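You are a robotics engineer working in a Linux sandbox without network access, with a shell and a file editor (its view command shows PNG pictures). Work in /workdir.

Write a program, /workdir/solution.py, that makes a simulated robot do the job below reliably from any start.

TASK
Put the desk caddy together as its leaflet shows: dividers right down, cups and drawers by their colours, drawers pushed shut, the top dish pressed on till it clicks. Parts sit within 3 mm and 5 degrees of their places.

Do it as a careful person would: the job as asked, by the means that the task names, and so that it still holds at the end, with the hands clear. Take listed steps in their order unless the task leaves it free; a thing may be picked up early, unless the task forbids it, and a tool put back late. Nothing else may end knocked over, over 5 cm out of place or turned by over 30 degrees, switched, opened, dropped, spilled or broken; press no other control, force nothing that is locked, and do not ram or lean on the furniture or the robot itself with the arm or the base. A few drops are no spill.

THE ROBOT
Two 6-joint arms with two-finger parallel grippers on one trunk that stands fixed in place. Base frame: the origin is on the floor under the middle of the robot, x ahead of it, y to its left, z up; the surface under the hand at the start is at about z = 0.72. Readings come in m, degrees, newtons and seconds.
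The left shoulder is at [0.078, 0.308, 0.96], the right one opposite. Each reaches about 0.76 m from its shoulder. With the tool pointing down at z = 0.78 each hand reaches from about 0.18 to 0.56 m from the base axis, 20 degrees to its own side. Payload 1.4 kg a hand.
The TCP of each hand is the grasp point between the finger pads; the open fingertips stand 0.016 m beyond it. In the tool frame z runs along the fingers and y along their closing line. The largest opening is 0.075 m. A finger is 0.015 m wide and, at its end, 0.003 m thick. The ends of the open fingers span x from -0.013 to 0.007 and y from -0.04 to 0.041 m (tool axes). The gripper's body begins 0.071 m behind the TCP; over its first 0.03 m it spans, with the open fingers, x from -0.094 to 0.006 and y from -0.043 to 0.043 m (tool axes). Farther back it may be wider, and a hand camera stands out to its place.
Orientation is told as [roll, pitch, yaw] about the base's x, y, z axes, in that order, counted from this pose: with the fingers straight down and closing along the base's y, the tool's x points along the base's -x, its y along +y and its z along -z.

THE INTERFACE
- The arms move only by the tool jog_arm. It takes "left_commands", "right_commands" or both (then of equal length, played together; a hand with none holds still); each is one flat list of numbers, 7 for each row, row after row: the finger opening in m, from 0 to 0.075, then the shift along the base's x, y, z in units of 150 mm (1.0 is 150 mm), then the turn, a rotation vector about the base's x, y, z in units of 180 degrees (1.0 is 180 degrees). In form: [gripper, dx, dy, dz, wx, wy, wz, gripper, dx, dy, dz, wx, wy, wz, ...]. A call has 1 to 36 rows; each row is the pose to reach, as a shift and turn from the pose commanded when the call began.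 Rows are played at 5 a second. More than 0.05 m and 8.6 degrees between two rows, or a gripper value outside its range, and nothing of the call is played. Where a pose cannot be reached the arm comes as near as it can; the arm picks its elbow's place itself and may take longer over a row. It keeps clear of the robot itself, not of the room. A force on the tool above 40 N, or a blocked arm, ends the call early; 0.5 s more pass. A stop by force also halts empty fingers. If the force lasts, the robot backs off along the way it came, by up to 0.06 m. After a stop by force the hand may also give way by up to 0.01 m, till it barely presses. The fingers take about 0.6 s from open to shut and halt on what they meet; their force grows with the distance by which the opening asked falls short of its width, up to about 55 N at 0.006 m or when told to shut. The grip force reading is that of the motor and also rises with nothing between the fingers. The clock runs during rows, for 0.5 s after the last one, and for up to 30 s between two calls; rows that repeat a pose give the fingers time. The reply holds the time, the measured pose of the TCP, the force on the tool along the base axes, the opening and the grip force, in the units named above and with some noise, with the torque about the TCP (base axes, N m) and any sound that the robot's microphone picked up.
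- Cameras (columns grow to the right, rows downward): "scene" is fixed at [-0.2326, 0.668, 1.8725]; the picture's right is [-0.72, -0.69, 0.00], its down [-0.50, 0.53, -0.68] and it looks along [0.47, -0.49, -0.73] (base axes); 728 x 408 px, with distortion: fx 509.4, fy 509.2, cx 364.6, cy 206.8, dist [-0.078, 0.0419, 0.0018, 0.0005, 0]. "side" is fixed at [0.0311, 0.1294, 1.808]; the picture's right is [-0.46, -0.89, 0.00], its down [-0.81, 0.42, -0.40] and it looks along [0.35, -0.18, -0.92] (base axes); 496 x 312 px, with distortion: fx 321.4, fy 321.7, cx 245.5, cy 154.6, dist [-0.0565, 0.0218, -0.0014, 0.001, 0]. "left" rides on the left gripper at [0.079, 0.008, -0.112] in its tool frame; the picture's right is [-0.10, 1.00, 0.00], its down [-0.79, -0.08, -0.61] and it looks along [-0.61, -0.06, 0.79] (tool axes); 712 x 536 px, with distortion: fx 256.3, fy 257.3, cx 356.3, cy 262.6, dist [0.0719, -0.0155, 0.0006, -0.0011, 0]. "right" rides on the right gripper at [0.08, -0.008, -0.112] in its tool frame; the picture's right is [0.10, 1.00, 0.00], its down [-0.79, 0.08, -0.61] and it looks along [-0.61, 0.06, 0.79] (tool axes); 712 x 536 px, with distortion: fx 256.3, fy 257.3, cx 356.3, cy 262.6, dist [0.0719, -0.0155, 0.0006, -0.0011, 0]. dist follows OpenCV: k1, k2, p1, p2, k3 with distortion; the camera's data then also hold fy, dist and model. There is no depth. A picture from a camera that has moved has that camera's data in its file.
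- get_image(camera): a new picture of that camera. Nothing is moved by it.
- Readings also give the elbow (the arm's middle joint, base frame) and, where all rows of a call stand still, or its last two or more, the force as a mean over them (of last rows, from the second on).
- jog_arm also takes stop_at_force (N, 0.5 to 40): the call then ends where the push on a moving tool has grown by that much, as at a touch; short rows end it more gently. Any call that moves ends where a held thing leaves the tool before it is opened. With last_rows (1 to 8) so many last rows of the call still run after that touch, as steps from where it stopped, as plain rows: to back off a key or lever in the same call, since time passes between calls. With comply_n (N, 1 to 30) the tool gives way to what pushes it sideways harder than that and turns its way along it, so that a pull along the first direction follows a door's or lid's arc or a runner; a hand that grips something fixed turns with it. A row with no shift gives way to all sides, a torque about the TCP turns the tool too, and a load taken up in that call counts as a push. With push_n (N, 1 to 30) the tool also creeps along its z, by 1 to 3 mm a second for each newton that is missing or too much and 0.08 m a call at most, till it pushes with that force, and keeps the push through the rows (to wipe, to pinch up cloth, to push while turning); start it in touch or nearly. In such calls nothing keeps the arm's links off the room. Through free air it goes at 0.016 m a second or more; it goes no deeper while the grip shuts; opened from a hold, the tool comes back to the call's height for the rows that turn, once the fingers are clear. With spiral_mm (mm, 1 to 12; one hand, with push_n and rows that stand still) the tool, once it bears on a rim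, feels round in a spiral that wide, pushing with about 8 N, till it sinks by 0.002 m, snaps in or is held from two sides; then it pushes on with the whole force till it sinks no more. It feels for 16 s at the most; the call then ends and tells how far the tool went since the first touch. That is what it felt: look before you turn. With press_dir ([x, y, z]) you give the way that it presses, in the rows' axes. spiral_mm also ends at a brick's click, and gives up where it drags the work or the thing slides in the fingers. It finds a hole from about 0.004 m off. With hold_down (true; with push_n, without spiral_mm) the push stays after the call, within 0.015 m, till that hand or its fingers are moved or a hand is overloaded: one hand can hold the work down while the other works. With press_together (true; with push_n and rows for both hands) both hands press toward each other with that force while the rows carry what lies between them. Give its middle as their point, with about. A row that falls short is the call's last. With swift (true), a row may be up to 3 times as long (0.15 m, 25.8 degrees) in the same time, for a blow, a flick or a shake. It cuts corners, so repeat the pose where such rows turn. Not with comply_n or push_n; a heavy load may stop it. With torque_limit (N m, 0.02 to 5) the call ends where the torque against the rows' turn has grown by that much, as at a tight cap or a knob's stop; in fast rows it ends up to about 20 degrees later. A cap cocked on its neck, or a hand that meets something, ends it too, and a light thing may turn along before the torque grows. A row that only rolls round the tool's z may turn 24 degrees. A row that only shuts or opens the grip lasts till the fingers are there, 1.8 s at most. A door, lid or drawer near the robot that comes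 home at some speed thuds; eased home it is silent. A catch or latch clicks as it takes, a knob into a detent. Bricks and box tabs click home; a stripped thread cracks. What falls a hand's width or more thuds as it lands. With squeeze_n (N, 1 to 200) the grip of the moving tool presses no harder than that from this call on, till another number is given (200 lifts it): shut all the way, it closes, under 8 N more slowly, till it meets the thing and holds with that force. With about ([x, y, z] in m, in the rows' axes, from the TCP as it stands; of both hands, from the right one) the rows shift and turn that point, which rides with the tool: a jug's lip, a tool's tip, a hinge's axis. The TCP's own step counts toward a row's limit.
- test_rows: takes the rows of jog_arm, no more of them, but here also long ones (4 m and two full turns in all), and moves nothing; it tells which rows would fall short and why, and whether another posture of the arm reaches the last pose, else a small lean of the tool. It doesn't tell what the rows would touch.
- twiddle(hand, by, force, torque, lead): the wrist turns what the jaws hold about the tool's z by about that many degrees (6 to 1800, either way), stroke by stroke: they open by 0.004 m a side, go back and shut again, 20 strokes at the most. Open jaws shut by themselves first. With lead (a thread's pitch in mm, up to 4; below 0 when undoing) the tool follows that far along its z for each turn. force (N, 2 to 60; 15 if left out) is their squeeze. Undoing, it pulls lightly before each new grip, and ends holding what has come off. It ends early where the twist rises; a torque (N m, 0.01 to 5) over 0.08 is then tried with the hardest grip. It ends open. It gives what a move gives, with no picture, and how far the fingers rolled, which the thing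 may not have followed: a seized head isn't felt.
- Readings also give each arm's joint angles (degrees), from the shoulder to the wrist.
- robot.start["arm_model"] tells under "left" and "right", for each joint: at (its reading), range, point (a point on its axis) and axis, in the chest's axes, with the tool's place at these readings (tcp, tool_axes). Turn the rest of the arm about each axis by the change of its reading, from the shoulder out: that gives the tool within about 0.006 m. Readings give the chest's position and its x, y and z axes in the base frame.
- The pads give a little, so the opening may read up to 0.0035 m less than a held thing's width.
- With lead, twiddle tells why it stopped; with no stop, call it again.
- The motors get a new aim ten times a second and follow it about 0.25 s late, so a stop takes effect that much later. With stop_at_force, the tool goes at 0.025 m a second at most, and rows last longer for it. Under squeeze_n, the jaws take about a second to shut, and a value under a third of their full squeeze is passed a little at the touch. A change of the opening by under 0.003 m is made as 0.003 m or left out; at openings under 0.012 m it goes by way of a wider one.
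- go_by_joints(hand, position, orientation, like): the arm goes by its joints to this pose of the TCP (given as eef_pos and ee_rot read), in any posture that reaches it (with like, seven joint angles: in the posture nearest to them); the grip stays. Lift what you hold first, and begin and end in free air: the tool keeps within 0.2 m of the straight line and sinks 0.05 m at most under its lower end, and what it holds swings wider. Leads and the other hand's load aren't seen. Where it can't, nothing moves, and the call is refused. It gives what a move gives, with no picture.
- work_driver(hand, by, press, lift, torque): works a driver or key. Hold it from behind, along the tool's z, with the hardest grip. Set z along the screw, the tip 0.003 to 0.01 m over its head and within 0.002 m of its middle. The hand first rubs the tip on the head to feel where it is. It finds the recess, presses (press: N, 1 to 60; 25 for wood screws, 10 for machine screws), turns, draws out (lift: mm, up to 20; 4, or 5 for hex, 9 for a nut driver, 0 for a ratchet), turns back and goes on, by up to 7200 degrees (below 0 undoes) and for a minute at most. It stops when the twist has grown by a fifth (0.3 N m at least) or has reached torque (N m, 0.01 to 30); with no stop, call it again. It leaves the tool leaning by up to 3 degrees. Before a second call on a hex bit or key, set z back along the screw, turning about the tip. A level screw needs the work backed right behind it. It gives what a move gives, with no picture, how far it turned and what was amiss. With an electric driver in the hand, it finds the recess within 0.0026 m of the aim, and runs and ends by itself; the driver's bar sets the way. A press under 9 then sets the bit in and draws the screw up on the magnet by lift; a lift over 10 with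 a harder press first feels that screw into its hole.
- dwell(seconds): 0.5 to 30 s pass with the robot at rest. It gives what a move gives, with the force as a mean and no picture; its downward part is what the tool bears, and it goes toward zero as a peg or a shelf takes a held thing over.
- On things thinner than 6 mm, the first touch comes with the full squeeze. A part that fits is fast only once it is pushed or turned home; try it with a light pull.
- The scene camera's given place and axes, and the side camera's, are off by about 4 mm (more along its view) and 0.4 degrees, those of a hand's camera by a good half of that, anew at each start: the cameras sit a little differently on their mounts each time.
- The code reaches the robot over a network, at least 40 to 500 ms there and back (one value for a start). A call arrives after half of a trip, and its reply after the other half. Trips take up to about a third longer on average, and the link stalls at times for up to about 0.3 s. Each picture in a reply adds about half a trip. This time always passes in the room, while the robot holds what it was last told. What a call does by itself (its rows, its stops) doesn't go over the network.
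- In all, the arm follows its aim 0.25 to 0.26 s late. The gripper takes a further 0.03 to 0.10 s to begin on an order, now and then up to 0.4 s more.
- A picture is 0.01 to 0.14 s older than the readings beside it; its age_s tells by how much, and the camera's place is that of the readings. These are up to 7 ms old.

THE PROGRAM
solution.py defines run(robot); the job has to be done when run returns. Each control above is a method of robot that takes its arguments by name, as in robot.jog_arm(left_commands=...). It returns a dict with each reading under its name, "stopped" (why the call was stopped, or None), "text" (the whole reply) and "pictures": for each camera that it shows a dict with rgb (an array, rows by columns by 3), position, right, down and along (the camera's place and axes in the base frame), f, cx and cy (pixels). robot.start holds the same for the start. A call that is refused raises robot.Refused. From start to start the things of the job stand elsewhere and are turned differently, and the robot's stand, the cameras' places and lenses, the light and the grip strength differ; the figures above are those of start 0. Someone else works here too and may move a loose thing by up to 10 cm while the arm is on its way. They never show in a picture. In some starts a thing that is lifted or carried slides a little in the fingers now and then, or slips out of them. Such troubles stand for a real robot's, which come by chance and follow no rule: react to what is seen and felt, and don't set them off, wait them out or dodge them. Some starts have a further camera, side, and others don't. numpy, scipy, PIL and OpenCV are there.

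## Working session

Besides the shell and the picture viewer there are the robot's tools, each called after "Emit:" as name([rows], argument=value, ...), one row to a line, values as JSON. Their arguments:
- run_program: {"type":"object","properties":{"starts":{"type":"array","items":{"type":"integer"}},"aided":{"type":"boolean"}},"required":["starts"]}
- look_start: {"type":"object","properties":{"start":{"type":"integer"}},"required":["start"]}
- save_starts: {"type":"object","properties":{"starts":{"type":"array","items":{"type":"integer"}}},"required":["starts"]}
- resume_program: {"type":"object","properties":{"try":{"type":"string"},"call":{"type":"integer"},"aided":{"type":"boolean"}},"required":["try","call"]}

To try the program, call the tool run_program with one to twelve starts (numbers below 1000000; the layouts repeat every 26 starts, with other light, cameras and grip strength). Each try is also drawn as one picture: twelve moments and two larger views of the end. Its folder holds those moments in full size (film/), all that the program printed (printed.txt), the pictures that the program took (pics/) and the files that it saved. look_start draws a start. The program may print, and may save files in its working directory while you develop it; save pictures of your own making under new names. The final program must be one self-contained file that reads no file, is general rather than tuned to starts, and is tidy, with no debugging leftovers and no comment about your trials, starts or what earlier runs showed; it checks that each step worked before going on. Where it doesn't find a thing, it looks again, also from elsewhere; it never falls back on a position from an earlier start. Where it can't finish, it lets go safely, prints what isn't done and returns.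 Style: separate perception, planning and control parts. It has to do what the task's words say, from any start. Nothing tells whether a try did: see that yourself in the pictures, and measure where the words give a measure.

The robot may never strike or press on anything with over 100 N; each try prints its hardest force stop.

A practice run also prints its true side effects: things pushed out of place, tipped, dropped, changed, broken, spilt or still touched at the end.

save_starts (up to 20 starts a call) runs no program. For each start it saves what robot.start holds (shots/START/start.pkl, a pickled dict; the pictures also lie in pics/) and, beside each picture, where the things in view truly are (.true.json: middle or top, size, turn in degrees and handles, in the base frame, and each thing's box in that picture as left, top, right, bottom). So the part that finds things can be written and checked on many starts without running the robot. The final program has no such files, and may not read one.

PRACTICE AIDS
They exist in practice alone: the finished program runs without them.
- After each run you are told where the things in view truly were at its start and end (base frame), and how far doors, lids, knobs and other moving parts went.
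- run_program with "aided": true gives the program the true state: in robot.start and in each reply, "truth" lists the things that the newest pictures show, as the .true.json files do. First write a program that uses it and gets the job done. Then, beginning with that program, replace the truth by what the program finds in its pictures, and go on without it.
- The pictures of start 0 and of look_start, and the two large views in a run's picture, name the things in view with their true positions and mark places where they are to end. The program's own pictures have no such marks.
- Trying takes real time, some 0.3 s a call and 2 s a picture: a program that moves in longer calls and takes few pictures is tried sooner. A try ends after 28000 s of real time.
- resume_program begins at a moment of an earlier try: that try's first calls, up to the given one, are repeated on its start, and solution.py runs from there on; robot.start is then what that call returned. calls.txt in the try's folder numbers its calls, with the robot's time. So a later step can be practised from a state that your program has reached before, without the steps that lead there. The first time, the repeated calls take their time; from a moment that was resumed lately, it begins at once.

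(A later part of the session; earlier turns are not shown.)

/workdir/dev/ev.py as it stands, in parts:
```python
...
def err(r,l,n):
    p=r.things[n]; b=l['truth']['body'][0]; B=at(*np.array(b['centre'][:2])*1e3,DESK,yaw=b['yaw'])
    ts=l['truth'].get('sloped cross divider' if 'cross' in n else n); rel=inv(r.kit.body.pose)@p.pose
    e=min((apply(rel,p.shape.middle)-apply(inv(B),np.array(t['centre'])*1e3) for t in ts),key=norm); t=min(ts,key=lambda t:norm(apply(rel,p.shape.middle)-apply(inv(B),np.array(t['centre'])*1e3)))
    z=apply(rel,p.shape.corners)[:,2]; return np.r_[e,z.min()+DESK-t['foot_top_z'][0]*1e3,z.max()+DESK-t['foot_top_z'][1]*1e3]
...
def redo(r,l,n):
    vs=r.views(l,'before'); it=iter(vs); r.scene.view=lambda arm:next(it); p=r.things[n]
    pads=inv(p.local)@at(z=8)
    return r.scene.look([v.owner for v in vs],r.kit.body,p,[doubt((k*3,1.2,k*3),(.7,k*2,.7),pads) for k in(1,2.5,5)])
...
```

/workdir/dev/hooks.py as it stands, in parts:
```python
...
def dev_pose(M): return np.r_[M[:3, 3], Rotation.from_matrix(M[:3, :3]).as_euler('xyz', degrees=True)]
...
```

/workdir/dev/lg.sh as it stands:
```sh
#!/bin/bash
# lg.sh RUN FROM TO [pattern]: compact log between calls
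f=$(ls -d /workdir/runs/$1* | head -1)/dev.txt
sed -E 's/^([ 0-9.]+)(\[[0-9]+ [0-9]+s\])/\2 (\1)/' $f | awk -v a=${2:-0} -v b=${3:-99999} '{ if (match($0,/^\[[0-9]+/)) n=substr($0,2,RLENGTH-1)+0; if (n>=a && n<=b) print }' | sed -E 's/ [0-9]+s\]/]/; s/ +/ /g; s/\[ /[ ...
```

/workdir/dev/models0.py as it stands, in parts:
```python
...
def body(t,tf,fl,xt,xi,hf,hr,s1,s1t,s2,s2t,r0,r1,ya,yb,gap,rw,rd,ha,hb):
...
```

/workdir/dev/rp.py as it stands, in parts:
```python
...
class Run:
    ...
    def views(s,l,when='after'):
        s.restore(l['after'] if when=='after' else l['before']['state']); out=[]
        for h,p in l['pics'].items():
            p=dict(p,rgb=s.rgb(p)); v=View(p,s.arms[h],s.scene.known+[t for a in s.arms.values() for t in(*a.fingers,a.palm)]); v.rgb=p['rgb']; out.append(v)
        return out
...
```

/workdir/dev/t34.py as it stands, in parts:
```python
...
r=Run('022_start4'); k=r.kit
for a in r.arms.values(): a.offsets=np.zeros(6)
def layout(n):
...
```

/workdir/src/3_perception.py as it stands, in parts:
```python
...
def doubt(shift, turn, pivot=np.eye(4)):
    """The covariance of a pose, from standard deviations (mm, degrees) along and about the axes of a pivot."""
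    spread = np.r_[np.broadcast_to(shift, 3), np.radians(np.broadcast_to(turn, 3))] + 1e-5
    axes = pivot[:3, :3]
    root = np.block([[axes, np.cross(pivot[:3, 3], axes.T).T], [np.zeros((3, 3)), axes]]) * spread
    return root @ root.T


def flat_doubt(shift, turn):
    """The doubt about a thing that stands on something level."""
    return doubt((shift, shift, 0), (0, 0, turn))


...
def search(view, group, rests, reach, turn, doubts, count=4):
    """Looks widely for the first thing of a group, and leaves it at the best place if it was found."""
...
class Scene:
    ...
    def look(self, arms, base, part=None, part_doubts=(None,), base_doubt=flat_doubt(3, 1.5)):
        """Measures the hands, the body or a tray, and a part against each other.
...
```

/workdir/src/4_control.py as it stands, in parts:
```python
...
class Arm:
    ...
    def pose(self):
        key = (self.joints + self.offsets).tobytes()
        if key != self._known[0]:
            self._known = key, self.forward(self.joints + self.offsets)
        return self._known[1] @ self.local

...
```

```bash
cd /workdir; sed -i 's/^for a in r.arms.values(): a.offsets=np.zeros(6)/st=r.looks[12]["after"]; r.restore(st)\nfor a in r.arms.values(): a.offsets=np.zeros(6); a.local=np.eye(4)/' dev/t34.py; OMP_NUM_THREADS=1 python3 dev/t34.py; grep -h 'SEATED.*cup' runs/02[02]*/dev.txt | cut -c1-120; W=200 dev/lg.sh 020_start3 298 318
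```

```text
0 [562. -61. -96.] [512. -56. -90.] 50  | 18 26,32 | 25/4 16,22 | 18 63,33 | 18 63,40 | 24 27,18 | 14 39,35 | 26 14,33 | 22 15,38 | 30 59,28 | 16 58,12
1 [514. -27. -94.] [514. -27. -94.] 0  | 18 12,32 | 25/12 12,17 | 18 67,19 | 18 63,36 | 30 33,26 | 14 55,30 | 30 24,38 | 30 29,38 | 30 64,38 | 16 53,20
2 [502. -39. -95.] [509. -49. -90.] 12  | 18 15,33 | 18/6 10,11 | 18 65,33 | 18 66,40 | 24 35,17 | 14 51,34 | 30 32,25 | 30 41,25 | 30 73,25 | 16 27,18
3 [526. -26. -86.] [526. -26. -86.] 0  | 18 28,24 | 32/4 3,3 | 18 66,12 | 18 68,34 | 30 36,16 | 14 46,29 | 30 19,36 | 30 16,36 | 30 62,36 | 16 55,20
4 [558. -29. -82.] [512. -34. -90.] 46  | 18 21,31 | 25/10 19,15 | 18 68,26 | 18 66,38 | 30 31,31 | 14 50,32 | 30 32,28 | 30 35,28 | 30 72,28 | 16 34,23
5 [513. -43. -96.] [509. -43. -90.] 4  | 18/2 17,32 | 25/12 15,21 | 18 65,32 | 18 64,39 | 24 43,15 | 14 53,34 | 30 27,25 | 30 33,25 | 30 68,25 | 16 49,21
6 [ 463.  -95. -124.] [506. -95. -90.] 43  | 18 16,35 | 18/10 17,21 | 18 67,39 | 18 65,44 | 19 43,18 | 14 53,39 | 30 33,22 | 30 45,22 | 30 73,22 | 21 42,14
7 [510.  21. -93.] [510.  21. -93.] 0  | 18/6 18,22 | 32/18 18,17 | 21 67,5 | 18 61,30 | 30 40,5 | 14 58,21 | 30 42,32 | 30 41,32 | 30 66,32 | 21 29,44
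8 [535. -32. -92.] [509. -37. -90.] 26  | 18/2 13,32 | 18/10 7,7 | 18 66,30 | 18 62,39 | 24 41,12 | 14 58,33 | 30 34,25 | 30 41,25 | 30 71,25 | 16 21,24
9 [567. -35. -94.] [512. -35. -90.] 55  | 18 31,31 | 25/4 19,16 | 18 65,26 | 18 63,38 | 30 29,31 | 14 37,32 | 30 39,28 | 30 47,28 | 30 68,28 | 21 21,38
10 missing
11 [564. -42. -62.] [512. -42. -88.] 52  | 18 18,30 | 25/10 21,15 | 18 64,31 | 18 66,39 | 30 40,34 | 14 49,33 | 22 13,34 | 22 12,34 | 30 57,25 | 16 58,21
12 [565. -49. -91.] [512. -44. -90.] 53  | 18 19,32 | 25/10 17,18 | 18 66,31 | 18 66,39 | 24 40,13 | 14 50,33 | 30 26,28 | 30 32,28 | 30 67,28 | 16 51,18
13 [547. -19. -88.] [509. -34. -88.] 41  | 18 13,31 | 18/6 7,3 | 18 66,29 | 18 65,38 | 30 30,33 | 14 53,33 | 30 13,22 | 30 14,22 | 30 60,22 | 16 55,28
14 [502. -23. -97.] [509. -28. -90.] 9  | 18 34,31 | 25/4 22,16 | 18 67,25 | 18 63,38 | 30 36,30 | 14 42,32 | 30 31,25 | 30 35,25 | 30 73,25 | 16 36,28
15 [504. -49. -98.] [504. -49. -98.] 0  | 18 26,37 | 18/8 19,23 | 18 67,31 | 18 67,40 | 24 41,23 | 14 47,34 | 30 36,37 | 30 39,37 | 30 70,37 | 16 18,13
16 [537. -17. -94.] [509. -27. -90.] 30  | 18 25,31 | 25/8 18,16 | 18 68,25 | 18 68,37 | 30 31,30 | 14 47,32 | 30 35,25 | 30 38,25 | 30 70,25 | 16 23,29
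17 [547. -31. -88.] [509. -31. -90.] 38  | 18 19,31 | 25/4 17,17 | 18 59,27 | 18 62,38 | 24 14,9 | 14 42,32 | 30 46,25 | 30 52,25 | 30 63,25 | 26 16,48
18 [547. -15. -98.] [509. -25. -90.] 39  | 18 16,31 | 25/10 20,15 | 18 63,24 | 18 66,37 | 30 42,29 | 14 50,31 | 30 25,25 | 30 30,25 | 30 66,25 | 16 52,30
19 [504. -27. -91.] [509. -32. -88.] 7  | 18 27,30 | 25 13,14 | 18 58,28 | 18 58,38 | 24 8,9 | 14 27,33 | 30 27,22 | 30 35,22 | 30 68,22 | 16 46,29
20 [558. -34. -88.] [512. -44. -88.] 47  | 18 14,31 | 25/10 18,15 | 18 62,32 | 18 65,39 | 24 49,12 | 14 51,33 | 30 27,25 | 30 34,25 | 30 67,25 | 16 49,20
21 [541. -32. -99.] [509. -37. -90.] 32  | 18 32,32 | 25/2 18,19 | 18 63,30 | 18 60,39 | 24 24,12 | 14 30,33 | 30 30,25 | 30 35,25 | 30 72,25 | 16 40,24
22 [ 521.  -14. -108.] [509. -24. -92.] 16  | 18 19,32 | 25/6 16,18 | 18 63,22 | 18 66,37 | 30 22,29 | 14 46,31 | 26 13,33 | 22 15,38 | 30 58,29 | 16 58,28
23 [ 557.  -21. -114.] [512. -26. -92.] 45  | 18/4 17,31 | 25/14 16,16 | 18 64,21 | 18 63,37 | 30 38,27 | 14 56,31 | 30 26,32 | 30 31,32 | 30 67,32 | 16 51,25
24 [567. -41. -82.] [512. -41. -90.] 55  | 18 25,31 | 25/8 16,18 | 18 67,29 | 18 67,38 | 30 33,34 | 14 47,33 | 30 20,28 | 30 21,28 | 30 62,28 | 16 54,20
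25 [ 493.  -36. -104.] [506. -36. -90.] 13  | 18 21,32 | 18/8 12,9 | 18 66,31 | 18 66,39 | 24 42,14 | 14 49,33 | 30 21,22 | 30 17,22 | 30 62,22 | 16 55,27
[287 580s] SEATED? blue cup 1.4 0.9 true [-0.1 -1.   0. ] yaw 2 tilt 0
[318 641s] SEATED? pink cup 1.1 1.1 true [-2.9 -1.7  0. ] yaw 0 tilt 0
[272 453s] SEATED? blue cup 2.2 0.6 true [-1.5 -0.7  0. ] yaw 0 tilt 0
[344 553s] SEATED? pink cup 1.0 0.5 true [1.5 0.7 0. ] yaw -1 tilt 0
[233 410s] SEATED? blue cup 1.1 0.6 true [ 0.2 -0.2  0. ] yaw 0 tilt 0
[264 462s] SEATED? pink cup 2.0 0.6 true [ 2.8 -1.9  0. ] yaw 0 tilt 0
[247 417s] SEATED? blue cup 1.0 0.6 true [-1.5 -0.7  0. ] yaw 0 tilt 0
[279 469s] SEATED? pink cup 1.1 0.2 true [ 1.5 -1.3  0. ] yaw 1 tilt 0
[223 465s] SEATED? blue cup 1.3 1.0 true [ 2.5 -1.3  0. ] yaw -1 tilt 0
[255 528s] SEATED? pink cup 1.1 0.4 true [0.6 1.1 0. ] yaw 1 tilt 0
[235 397s] SEATED? blue cup 0.6 0.5 true [ 0.5 -0.7  0. ] yaw 0 tilt 0
[265 445s] SEATED? pink cup 0.8 0.3 true [ 0.5 -0.3  0. ] yaw 0 tilt 0
[233 427s] SEATED? blue cup 1.0 0.8 true [ 1.  -1.6  0. ] yaw 0 tilt 0
[262 477s] SEATED? pink cup 0.7 0.6 true [ 1.3 -0.3  0. ] yaw 0 tilt 0
[232 406s] SEATED? blue cup 1.8 0.6 true [ 2.2 -0.2  0. ] yaw 0 tilt 0
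[261 454s] SEATED? pink cup 0.6 0.3 true [0.8 0.2 0. ] yaw 0 tilt 0
[298] gripped 53.5 [0.4 0.3 -0.3 0 0 0]
[302] look body=0.69/823 pink cu=0.46/135 moved [1.3 -2.5 2.2 -0.9 0.2 0.5] | [1.9 -1.9 111.9 -1.3 -0.1 0.6] true [-1 -2.9 112] yaw 0 tilt 2
[305] look body=0.67/812 pink cu=0.44/156 | [0.9 -1.6 57.2 -0.1 -0.3 -0.1] true [-1 -2.9 58] yaw -1 tilt 1
[307] ( 1.5 0.4) way [0 0 51] [0.9 -1.1 -1.1 -0.3 0 0.1]
[308] way [0 0 39] [0.1 -0.7 0.1 -0.1 -0.2 0.1]
[309] way [0 0 27] [0.2 -0.2 0.3 0 0 -0.1]
[310] way [0 0 15] [-0.3 -0.6 1.2 0.1 0 -0.1]
[311] way [0 0 3] [0.2 0.8 0.5 0 0 -0.2]
[312] way [0 0 -3] [-0.7 0.5 1.6 0.2 0.1 0.2]
[313] bottom [-1.1 -0.5 -2 0 0.2 0.2]
[318] look body=0.66/843 pink cu=0.45/136 moved [-0.7 -0.5 -0.7 0.1 -1 -0.5] | [-0.7 -0.5 -0.7 0.1 -1 -0.5] true [-2.9 -1.7 0] yaw 0
[318] SEATED? pink cup 1.1 1.1 true [-2.9 -1.7 0] yaw 0
[318] body [518 -24.2 720 0 0 -85.2] 1.1 [509 -29.2 720 0 0 -90] 0.0
```

```bash
cd /workdir; cat > dev/t36.py <<'E'
exec(open('/workdir/dev/ev.py').read().split("if __name__")[0])
for rn in sys.argv[2:]:
    r=Run(rn)
    for l in r.looks:
        b=l['before']
        if not b or len(l['pics'])<2: continue
        n=b['stages'][-1][0][0]
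        if not re.search(sys.argv[1],n): continue
        par=b['state']['things'][n][0]
        if par=='body':
            vs=r.views(l,'before'); it=iter(vs); r.scene.view=lambda arm:next(it); p=r.things[n]
            f=r.scene.look([v.owner for v in vs],r.kit.body,p,[doubt((2,2,1.0),.8)],flat_doubt(4,2))
        else: f=redo(r,l,n)
        p=r.things[n]
        print(rn,l['call'],n,par,'err',err(r,l,n)[:3].round(1),'est',dev_pose(inv(r.kit.body.pose@r.kit.seats[n])@p.pose).round(1),'%.2f %.0f'%(f.support[p],f.amount[p]))
E
export OMP_NUM_THREADS=1; (python3 dev/t36.py cup 020_start3 022_start4 022_start1 022_start5 > /tmp/a.txt &  python3 dev/t36.py cup 020_start5 022_start6 022_start8 022_start12 > /tmp/b.txt; wait); cat /tmp/a.txt /tmp/b.txt | sed -E 's/ +/ /g' | awk '{k=$1 $3 $5; c[k]++; if (c[k]<=2) print}'
```

```text
020_start3 225 blue cup right err [-0.1 1. 0. ] est [ 0.9 -3.8 100. -1.9 -0.4 -0.6] 0.60 166
020_start3 228 blue cup right err [0.4 0.7 0.3] est [ 1.4 -6.4 76.3 -2.3 -0.6 -0.6] 0.59 180
020_start3 287 blue cup body err [ 0.1 1.5 -0.4] est [ 0.3 1.1 -0.4 0.7 -0.4 0.8] 0.50 130
020_start3 302 pink cup right err [1.2 1.4 0.4] est [ 0.4 -2.1 112.4 -0.9 -0.4 -0.1] 0.57 154
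020_start3 305 pink cup right err [ 0.5 0.5 -0. ] est [-0.2 -2.5 58. -0.3 -0.5 -1. ] 0.47 181
020_start3 318 pink cup body err [ 0.7 0.9 -0.5] est [-2.2 -0.9 -0.5 -0.1 -0. -0.3] 0.46 133
022_start4 208 blue cup right err [ 0.2 -0. 0.1] est [ 0.2 -7.6 111.1 -0.5 0.2 -0.3] 0.59 143
022_start4 211 blue cup right err [-0.4 0.2 0.4] est [-0.8 -0.1 81.4 -0.3 0. -0.1] 0.54 160
022_start4 223 blue cup body err [-0.4 0.7 -0.7] est [ 1.5 -0.4 -0.7 0.2 0.6 -0.1] 0.51 136
022_start4 237 pink cup right err [0.2 0.4 0.1] est [ -0.7 1.3 116.1 1.1 0.7 -0.6] 0.51 147
022_start4 240 pink cup right err [-0.2 1. 0.5] est [-0.8 2. 63.5 -0.3 0.2 -0.4] 0.51 167
022_start4 255 pink cup body err [-0. -0.1 -0.1] est [ 0.7 1.1 -0.1 0.1 -0.2 0.3] 0.48 131
022_start1 212 blue cup right err [-0.5 0.4 0.4] est [ 1.9 3.1 114.4 1. -0.3 0.3] 0.61 137
022_start1 215 blue cup right err [-0.5 0.7 0.3] est [ 0.9 -1.9 81.3 -0.5 -0.3 -0.1] 0.60 164
022_start1 233 blue cup body err [-1. 0.3 -0.2] est [-1. 0.6 -0.2 0.6 0.2 0.3] 0.55 140
022_start1 247 pink cup right err [-0.5 0.2 1.1] est [ 1.1 0.8 115.2 0.6 -1.2 0.2] 0.52 150
022_start1 250 pink cup right err [0.3 0.4 0.8] est [-0.7 -2.7 61.8 -0.4 -0.5 -0.5] 0.47 173
022_start1 264 pink cup body err [-0.9 0.3 -0.2] est [ 1.8 -1.4 -0.2 0.3 0.1 0. ] 0.45 134
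022_start5 215 blue cup right err [-0.6 0.5 -0.1] est [ -0.1 -1.4 108.9 1. -0. 0.2] 0.60 164
022_start5 218 blue cup right err [-0.4 0.6 -0. ] est [-1.5 -2.3 83. -0.3 -0.4 0. ] 0.46 178
022_start5 235 blue cup body err [-0.4 0.8 -0.5] est [ 0. 0.4 -0.5 0.3 0.1 0.3] 0.52 144
022_start5 249 pink cup right err [-0.6 1. 0.6] est [ -1.8 -0.2 110.6 0.1 -0.6 0.1] 0.51 155
022_start5 252 pink cup right err [-0.3 0.7 0.5] est [-1.7 -0.5 62.5 0.1 -0.1 -0.3] 0.44 179
022_start5 265 pink cup body err [-0.1 1. -0.1] est [ 0.4 0.9 -0.1 0.2 -0.1 0. ] 0.43 134
020_start5 221 blue cup right err [ 0.2 0.3 -0.1] est [ -1.7 -6. 115.9 -0.7 0.5 0.5] 0.58 160
020_start5 224 blue cup right err [-0.3 0.5 0.9] est [-1.7 -7. 80.9 -2. -0.1 0.3] 0.45 182
020_start5 272 blue cup body err [ 0.1 2.3 -0.6] est [-1.5 3. -0.6 1.6 0.1 -0.4] 0.42 141
020_start5 288 pink cup right err [0.7 1.6 0.3] est [ -0.2 -4.3 108.3 -0.9 -0.9 -1. ] 0.52 166
020_start5 291 pink cup right err [0.4 0.8 0.5] est [-0.4 -1.3 63.5 0.3 -1. -1.2] 0.44 183
020_start5 344 pink cup body err [-0.6 0.3 -0.2] est [ 0.8 1.1 -0.2 0.2 0.1 -0.6] 0.44 149
022_start6 209 blue cup right err [ 0.5 -2.3 2.4] est [ -0.2 10.6 104.4 -0.4 -1.6 -0.3] 0.59 163
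022_start6 212 blue cup right err [-0.3 0.8 0.3] est [ 3.7 -9.4 81.3 -1. -0.6 -0.1] 0.59 172
022_start6 233 blue cup body err [-0.1 0.5 -0.7] est [ 0.6 -0.7 -0.7 0.5 0.4 0.3] 0.55 145
022_start6 247 pink cup right err [-0. -0.1 0.7] est [ -0.8 -4.7 108.7 -0.1 -1. -0.2] 0.54 163
022_start6 250 pink cup right err [ 0.1 -0.4 -0.1] est [-0.3 -0.9 62.9 -0.1 -0.4 -0.3] 0.46 177
022_start6 262 pink cup body err [-0.4 -0.2 -0.2] est [ 0.6 -0.5 -0.2 0.1 0.4 0.3] 0.43 132
022_start8 213 blue cup right err [0. 1. 0.2] est [ -0.6 -2.1 108.2 1.3 -0.3 0. ] 0.62 162
022_start8 216 blue cup right err [0.3 0.7 0. ] est [ 0.1 -3.4 77. -1.1 -0.8 -0.1] 0.60 177
022_start8 232 blue cup body err [-0.1 0.8 -0.4] est [ 2.1 0.8 -0.4 0.2 -0. 0.3] 0.54 145
022_start8 246 pink cup right err [-0.2 0.8 0.3] est [ -2.7 0.5 114.3 0.8 -1. 0.3] 0.53 147
022_start8 249 pink cup right err [-0.3 1. 0.1] est [ 0.7 -0.1 61.1 -0.4 -0.3 0.1] 0.45 171
022_start8 261 pink cup body err [-0.8 -0.5 -0.3] est [ 0. -0.5 -0.3 -0.3 0.1 0.1] 0.46 129
022_start12 217 blue cup right err [-0.3 0. 0.7] est [ 4. 1.1 108.7 -0.2 -1. 0.2] 0.66 143
022_start12 220 blue cup right err [0.1 1. 0.7] est [ 0.5 -7.7 78.7 -1.2 -1. -0.3] 0.62 166
022_start12 247 blue cup body err [ 0.5 0.5 -0.4] est [-1.2 -0. -0.4 0.3 0.2 -0.4] 0.52 132
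022_start12 263 pink cup right err [-0.2 0.7 -0. ] est [ 2. -2.5 111. 0.2 -1.1 0.3] 0.55 148
022_start12 266 pink cup right err [-0. 0.2 -0.4] est [-1.4 -1.2 62.6 -0.1 -0.2 0.1] 0.48 174
022_start12 279 pink cup body err [-0.9 0.2 -0.3] est [ 0.6 -1.2 -0.3 -0. 0.1 0. ] 0.45 133
```

```bash
cd /workdir; for r in 020_start5 020_start3 022_start1 022_start12 022_start4 022_start5 022_start6 022_start8; do echo $r; dev/lg.sh $r 0 999 'bottom|SEATED' | grep -B1 -E 'SEATED.*(divider|cup)' | grep -v '^--' | paste - - | sed -E 's/\[[0-9]+\] //g' | cut -c1-130; done
```

```text
020_start5
bottom [-0.7 -1.2 -0.5 -0.3 0.4 -0]	SEATED? low long divider 0.1 0.3 true [-0.5 0 0] yaw -1
bottom [0.7 -1.2 -0.8 0 -0.1 -0.1]	SEATED? tall long divider 0.0 0.4 true [1.5 0 0] yaw 0
bottom [-0.7 -1.1 -0.3 -0.1 0.3 0.1]	SEATED? left cross divider 0.2 0.7 true [1 -1 0] yaw 1
bottom [-0.8 -1.7 0.8 -0.1 0.2 0.1]	SEATED? right cross divider 0.5 0.7 true [0 0 0] yaw -1 tilt 1
bottom [-1.5 0.9 -2 0.1 0.3 -0]	SEATED? blue cup 2.2 0.6 true [-1.5 -0.7 0] yaw 0
bottom [-0.3 -0.6 -1.6 -0.1 0.3 0]	SEATED? pink cup 1.0 0.5 true [1.5 0.7 0] yaw -1
020_start3
bottom [1.1 0.8 -1.7 0.1 -0.2 -0.1]	SEATED? low long divider 1.2 0.9 true [0.2 -0.1 0] yaw 1
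bottom [0.7 0 -1.4 0.1 -0.2 -0.2]	SEATED? tall long divider 0.8 0.3 true [-0.8 -0.3 0] yaw 0
bottom [0.2 -1.2 -1.9 -0.2 -0.1 -0.1]	SEATED? left cross divider 0.4 0.3 true [0 0.1 0] yaw 0
bottom [0.2 -0.2 -1.2 -0.4 -0.2 0]	SEATED? right cross divider 0.4 0.8 true [-0.8 0 0] yaw 0
bottom [-0.6 1.3 -3.5 0.2 0.1 -0]	SEATED? blue cup 1.4 0.9 true [-0.1 -1 0] yaw 2
bottom [-1.1 -0.5 -2 0 0.2 0.2]	SEATED? pink cup 1.1 1.1 true [-2.9 -1.7 0] yaw 0
022_start1
bottom [2.7 -0.3 -1.2 0 -0.5 -0.1]	SEATED? low long divider 1.1 1.2 true [0.2 0.5 0] yaw 0
bottom [0.3 -0.8 -1.6 -0.2 -0.3 0.2]	SEATED? tall long divider 0.7 0.4 true [-0.2 -0.5 0] yaw 0
bottom [1.2 -0.5 -0.9 0.1 0.1 0]	SEATED? left cross divider 0.4 0.5 true [0 0 0] yaw 0
bottom [0.2 -0.3 -1 0 0 -0.2]	SEATED? right cross divider 0.2 0.6 true [1 0 0] yaw 0
bottom [-1.1 -1.1 -1.3 0 0 0.1]	SEATED? blue cup 1.1 0.6 true [0.2 -0.2 0] yaw 0
bottom [1 -1.1 -0.2 0.1 -0.2 0]	SEATED? pink cup 2.0 0.6 true [2.8 -1.9 0] yaw 0
022_start12
bottom [0.9 0 -0.5 0.1 0.1 -0.2]	SEATED? low long divider 1.1 1.2 true [-0.5 0 0] yaw 0
bottom [0.7 1 -2 0.4 -0.2 0]	SEATED? tall long divider 0.3 0.5 true [0.5 0 0] yaw 0
bottom [1.3 0.5 9.2 0.2 0.1 -0.1]	SEATED? left cross divider 0.1 0.7 true [0 0 0] yaw 0
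bottom [0.9 -0.4 -0.3 0 0.1 -0.1]	SEATED? right cross divider 0.4 0.7 true [0 0 0] yaw 0
bottom [0.3 -2.1 -0.3 -0.2 -0.1 0.1]	SEATED? blue cup 1.0 0.6 true [-1.5 -0.7 0] yaw 0
bottom [0.7 -0.4 0.1 0.1 0 -0]	SEATED? pink cup 1.1 0.2 true [1.5 -1.3 0] yaw 1
022_start4
bottom [0.4 -2 -2 -0.3 -0.4 0]	SEATED? low long divider 0.4 0.3 true [-0.5 -0.5 0] yaw 0
bottom [1.4 -3.9 -2.7 -0.7 -0.3 -0.1]	SEATED? tall long divider 0.6 0.2 true [-0.5 -0.4 0] yaw -1
bottom [0.4 -5.8 3.2 -0.8 -0.3 0.1]	SEATED? left cross divider 0.4 0.4 true [0 0.1 0] yaw 0
bottom [1.5 -1.8 -2.6 -0.2 -0.2 -0.1]	SEATED? right cross divider 0.6 0.5 true [-0.9 0 0] yaw 0
bottom [0.6 -4.9 18.3 -0.6 -0.2 0.1]	SEATED? blue cup 1.3 1.0 true [2.5 -1.3 0] yaw -1
bottom [1.2 -2.4 -1.9 -0.4 -0.1 -0.1]	SEATED? pink cup 1.1 0.4 true [0.6 1.1 0] yaw 1
022_start5
bottom [-1.3 -1.4 -0.6 -0.2 0.4 -0.2]	SEATED? low long divider 0.6 0.5 true [-0.5 0 0] yaw 0
bottom [0.3 -1.2 -0.9 -0.3 0 -0.1]	SEATED? tall long divider 0.1 0.4 true [0.5 0 0] yaw 0
bottom [-0.6 -0.8 -1 -0.1 0.2 -0.1]	SEATED? left cross divider 0.1 0.6 true [0 0 0] yaw 0
bottom [-1.1 -1 -0.6 -0.1 0.1 -0.1]	SEATED? right cross divider 0.6 0.6 true [0 0 0] yaw 0
bottom [-1.4 -2.5 -1.1 -0.3 -0.1 0.1]	SEATED? blue cup 0.6 0.5 true [0.5 -0.7 0] yaw 0
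bottom [-0.3 -0.6 -0.1 -0.2 0 -0.1]	SEATED? pink cup 0.8 0.3 true [0.5 -0.3 0] yaw 0
022_start6
bottom [0.2 0.6 0 0.1 0.1 -0.1]	SEATED? low long divider 0.5 0.4 true [-0.1 -0.1 0] yaw 0
bottom [-0.8 1.5 -1.3 0.2 0.3 -0]	SEATED? tall long divider 0.3 0.5 true [-0.8 0 0] yaw 0
bottom [-0.2 1.2 -0.8 0.2 0 -0]	SEATED? left cross divider 0.6 1.1 true [-0.1 0.9 0] yaw 0
bottom [0.5 -0.2 0 0.2 0.2 0.2]	SEATED? right cross divider 0.3 0.9 true [0.1 0.1 0] yaw 0
bottom [-0.3 0.5 -2.5 0.2 0 0.2]	SEATED? blue cup 1.0 0.8 true [1 -1.6 0] yaw 0
bottom [1 -0.9 -0.1 -0.2 -0.3 -0]	SEATED? pink cup 0.7 0.6 true [1.3 -0.3 0] yaw 0
022_start8
bottom [-0.5 -0.9 -0.9 -0.1 0.3 0.1]	SEATED? low long divider 0.5 0.4 true [-0.8 0.5 0] yaw 0
bottom [0.9 -0.8 -1.5 -0.1 -0.1 -0]	SEATED? tall long divider 0.6 0.7 true [-1.2 -0.5 0] yaw 0
bottom [0.2 -1.4 4.5 -0.1 0 0]	SEATED? left cross divider 0.2 0.6 true [0 1 0] yaw 0
bottom [0.6 -0.9 -0.2 -0.1 0 0]	SEATED? right cross divider 0.3 0.5 true [1 -1 0] yaw 0
bottom [0.3 -3.2 -3 -0.5 -0.2 0.1]	SEATED? blue cup 1.8 0.6 true [2.2 -0.2 0] yaw 0
bottom [0.2 -0.1 -0.3 0.1 0.1 0.1]	SEATED? pink cup 0.6 0.3 true [0.8 0.2 0] yaw 0
```

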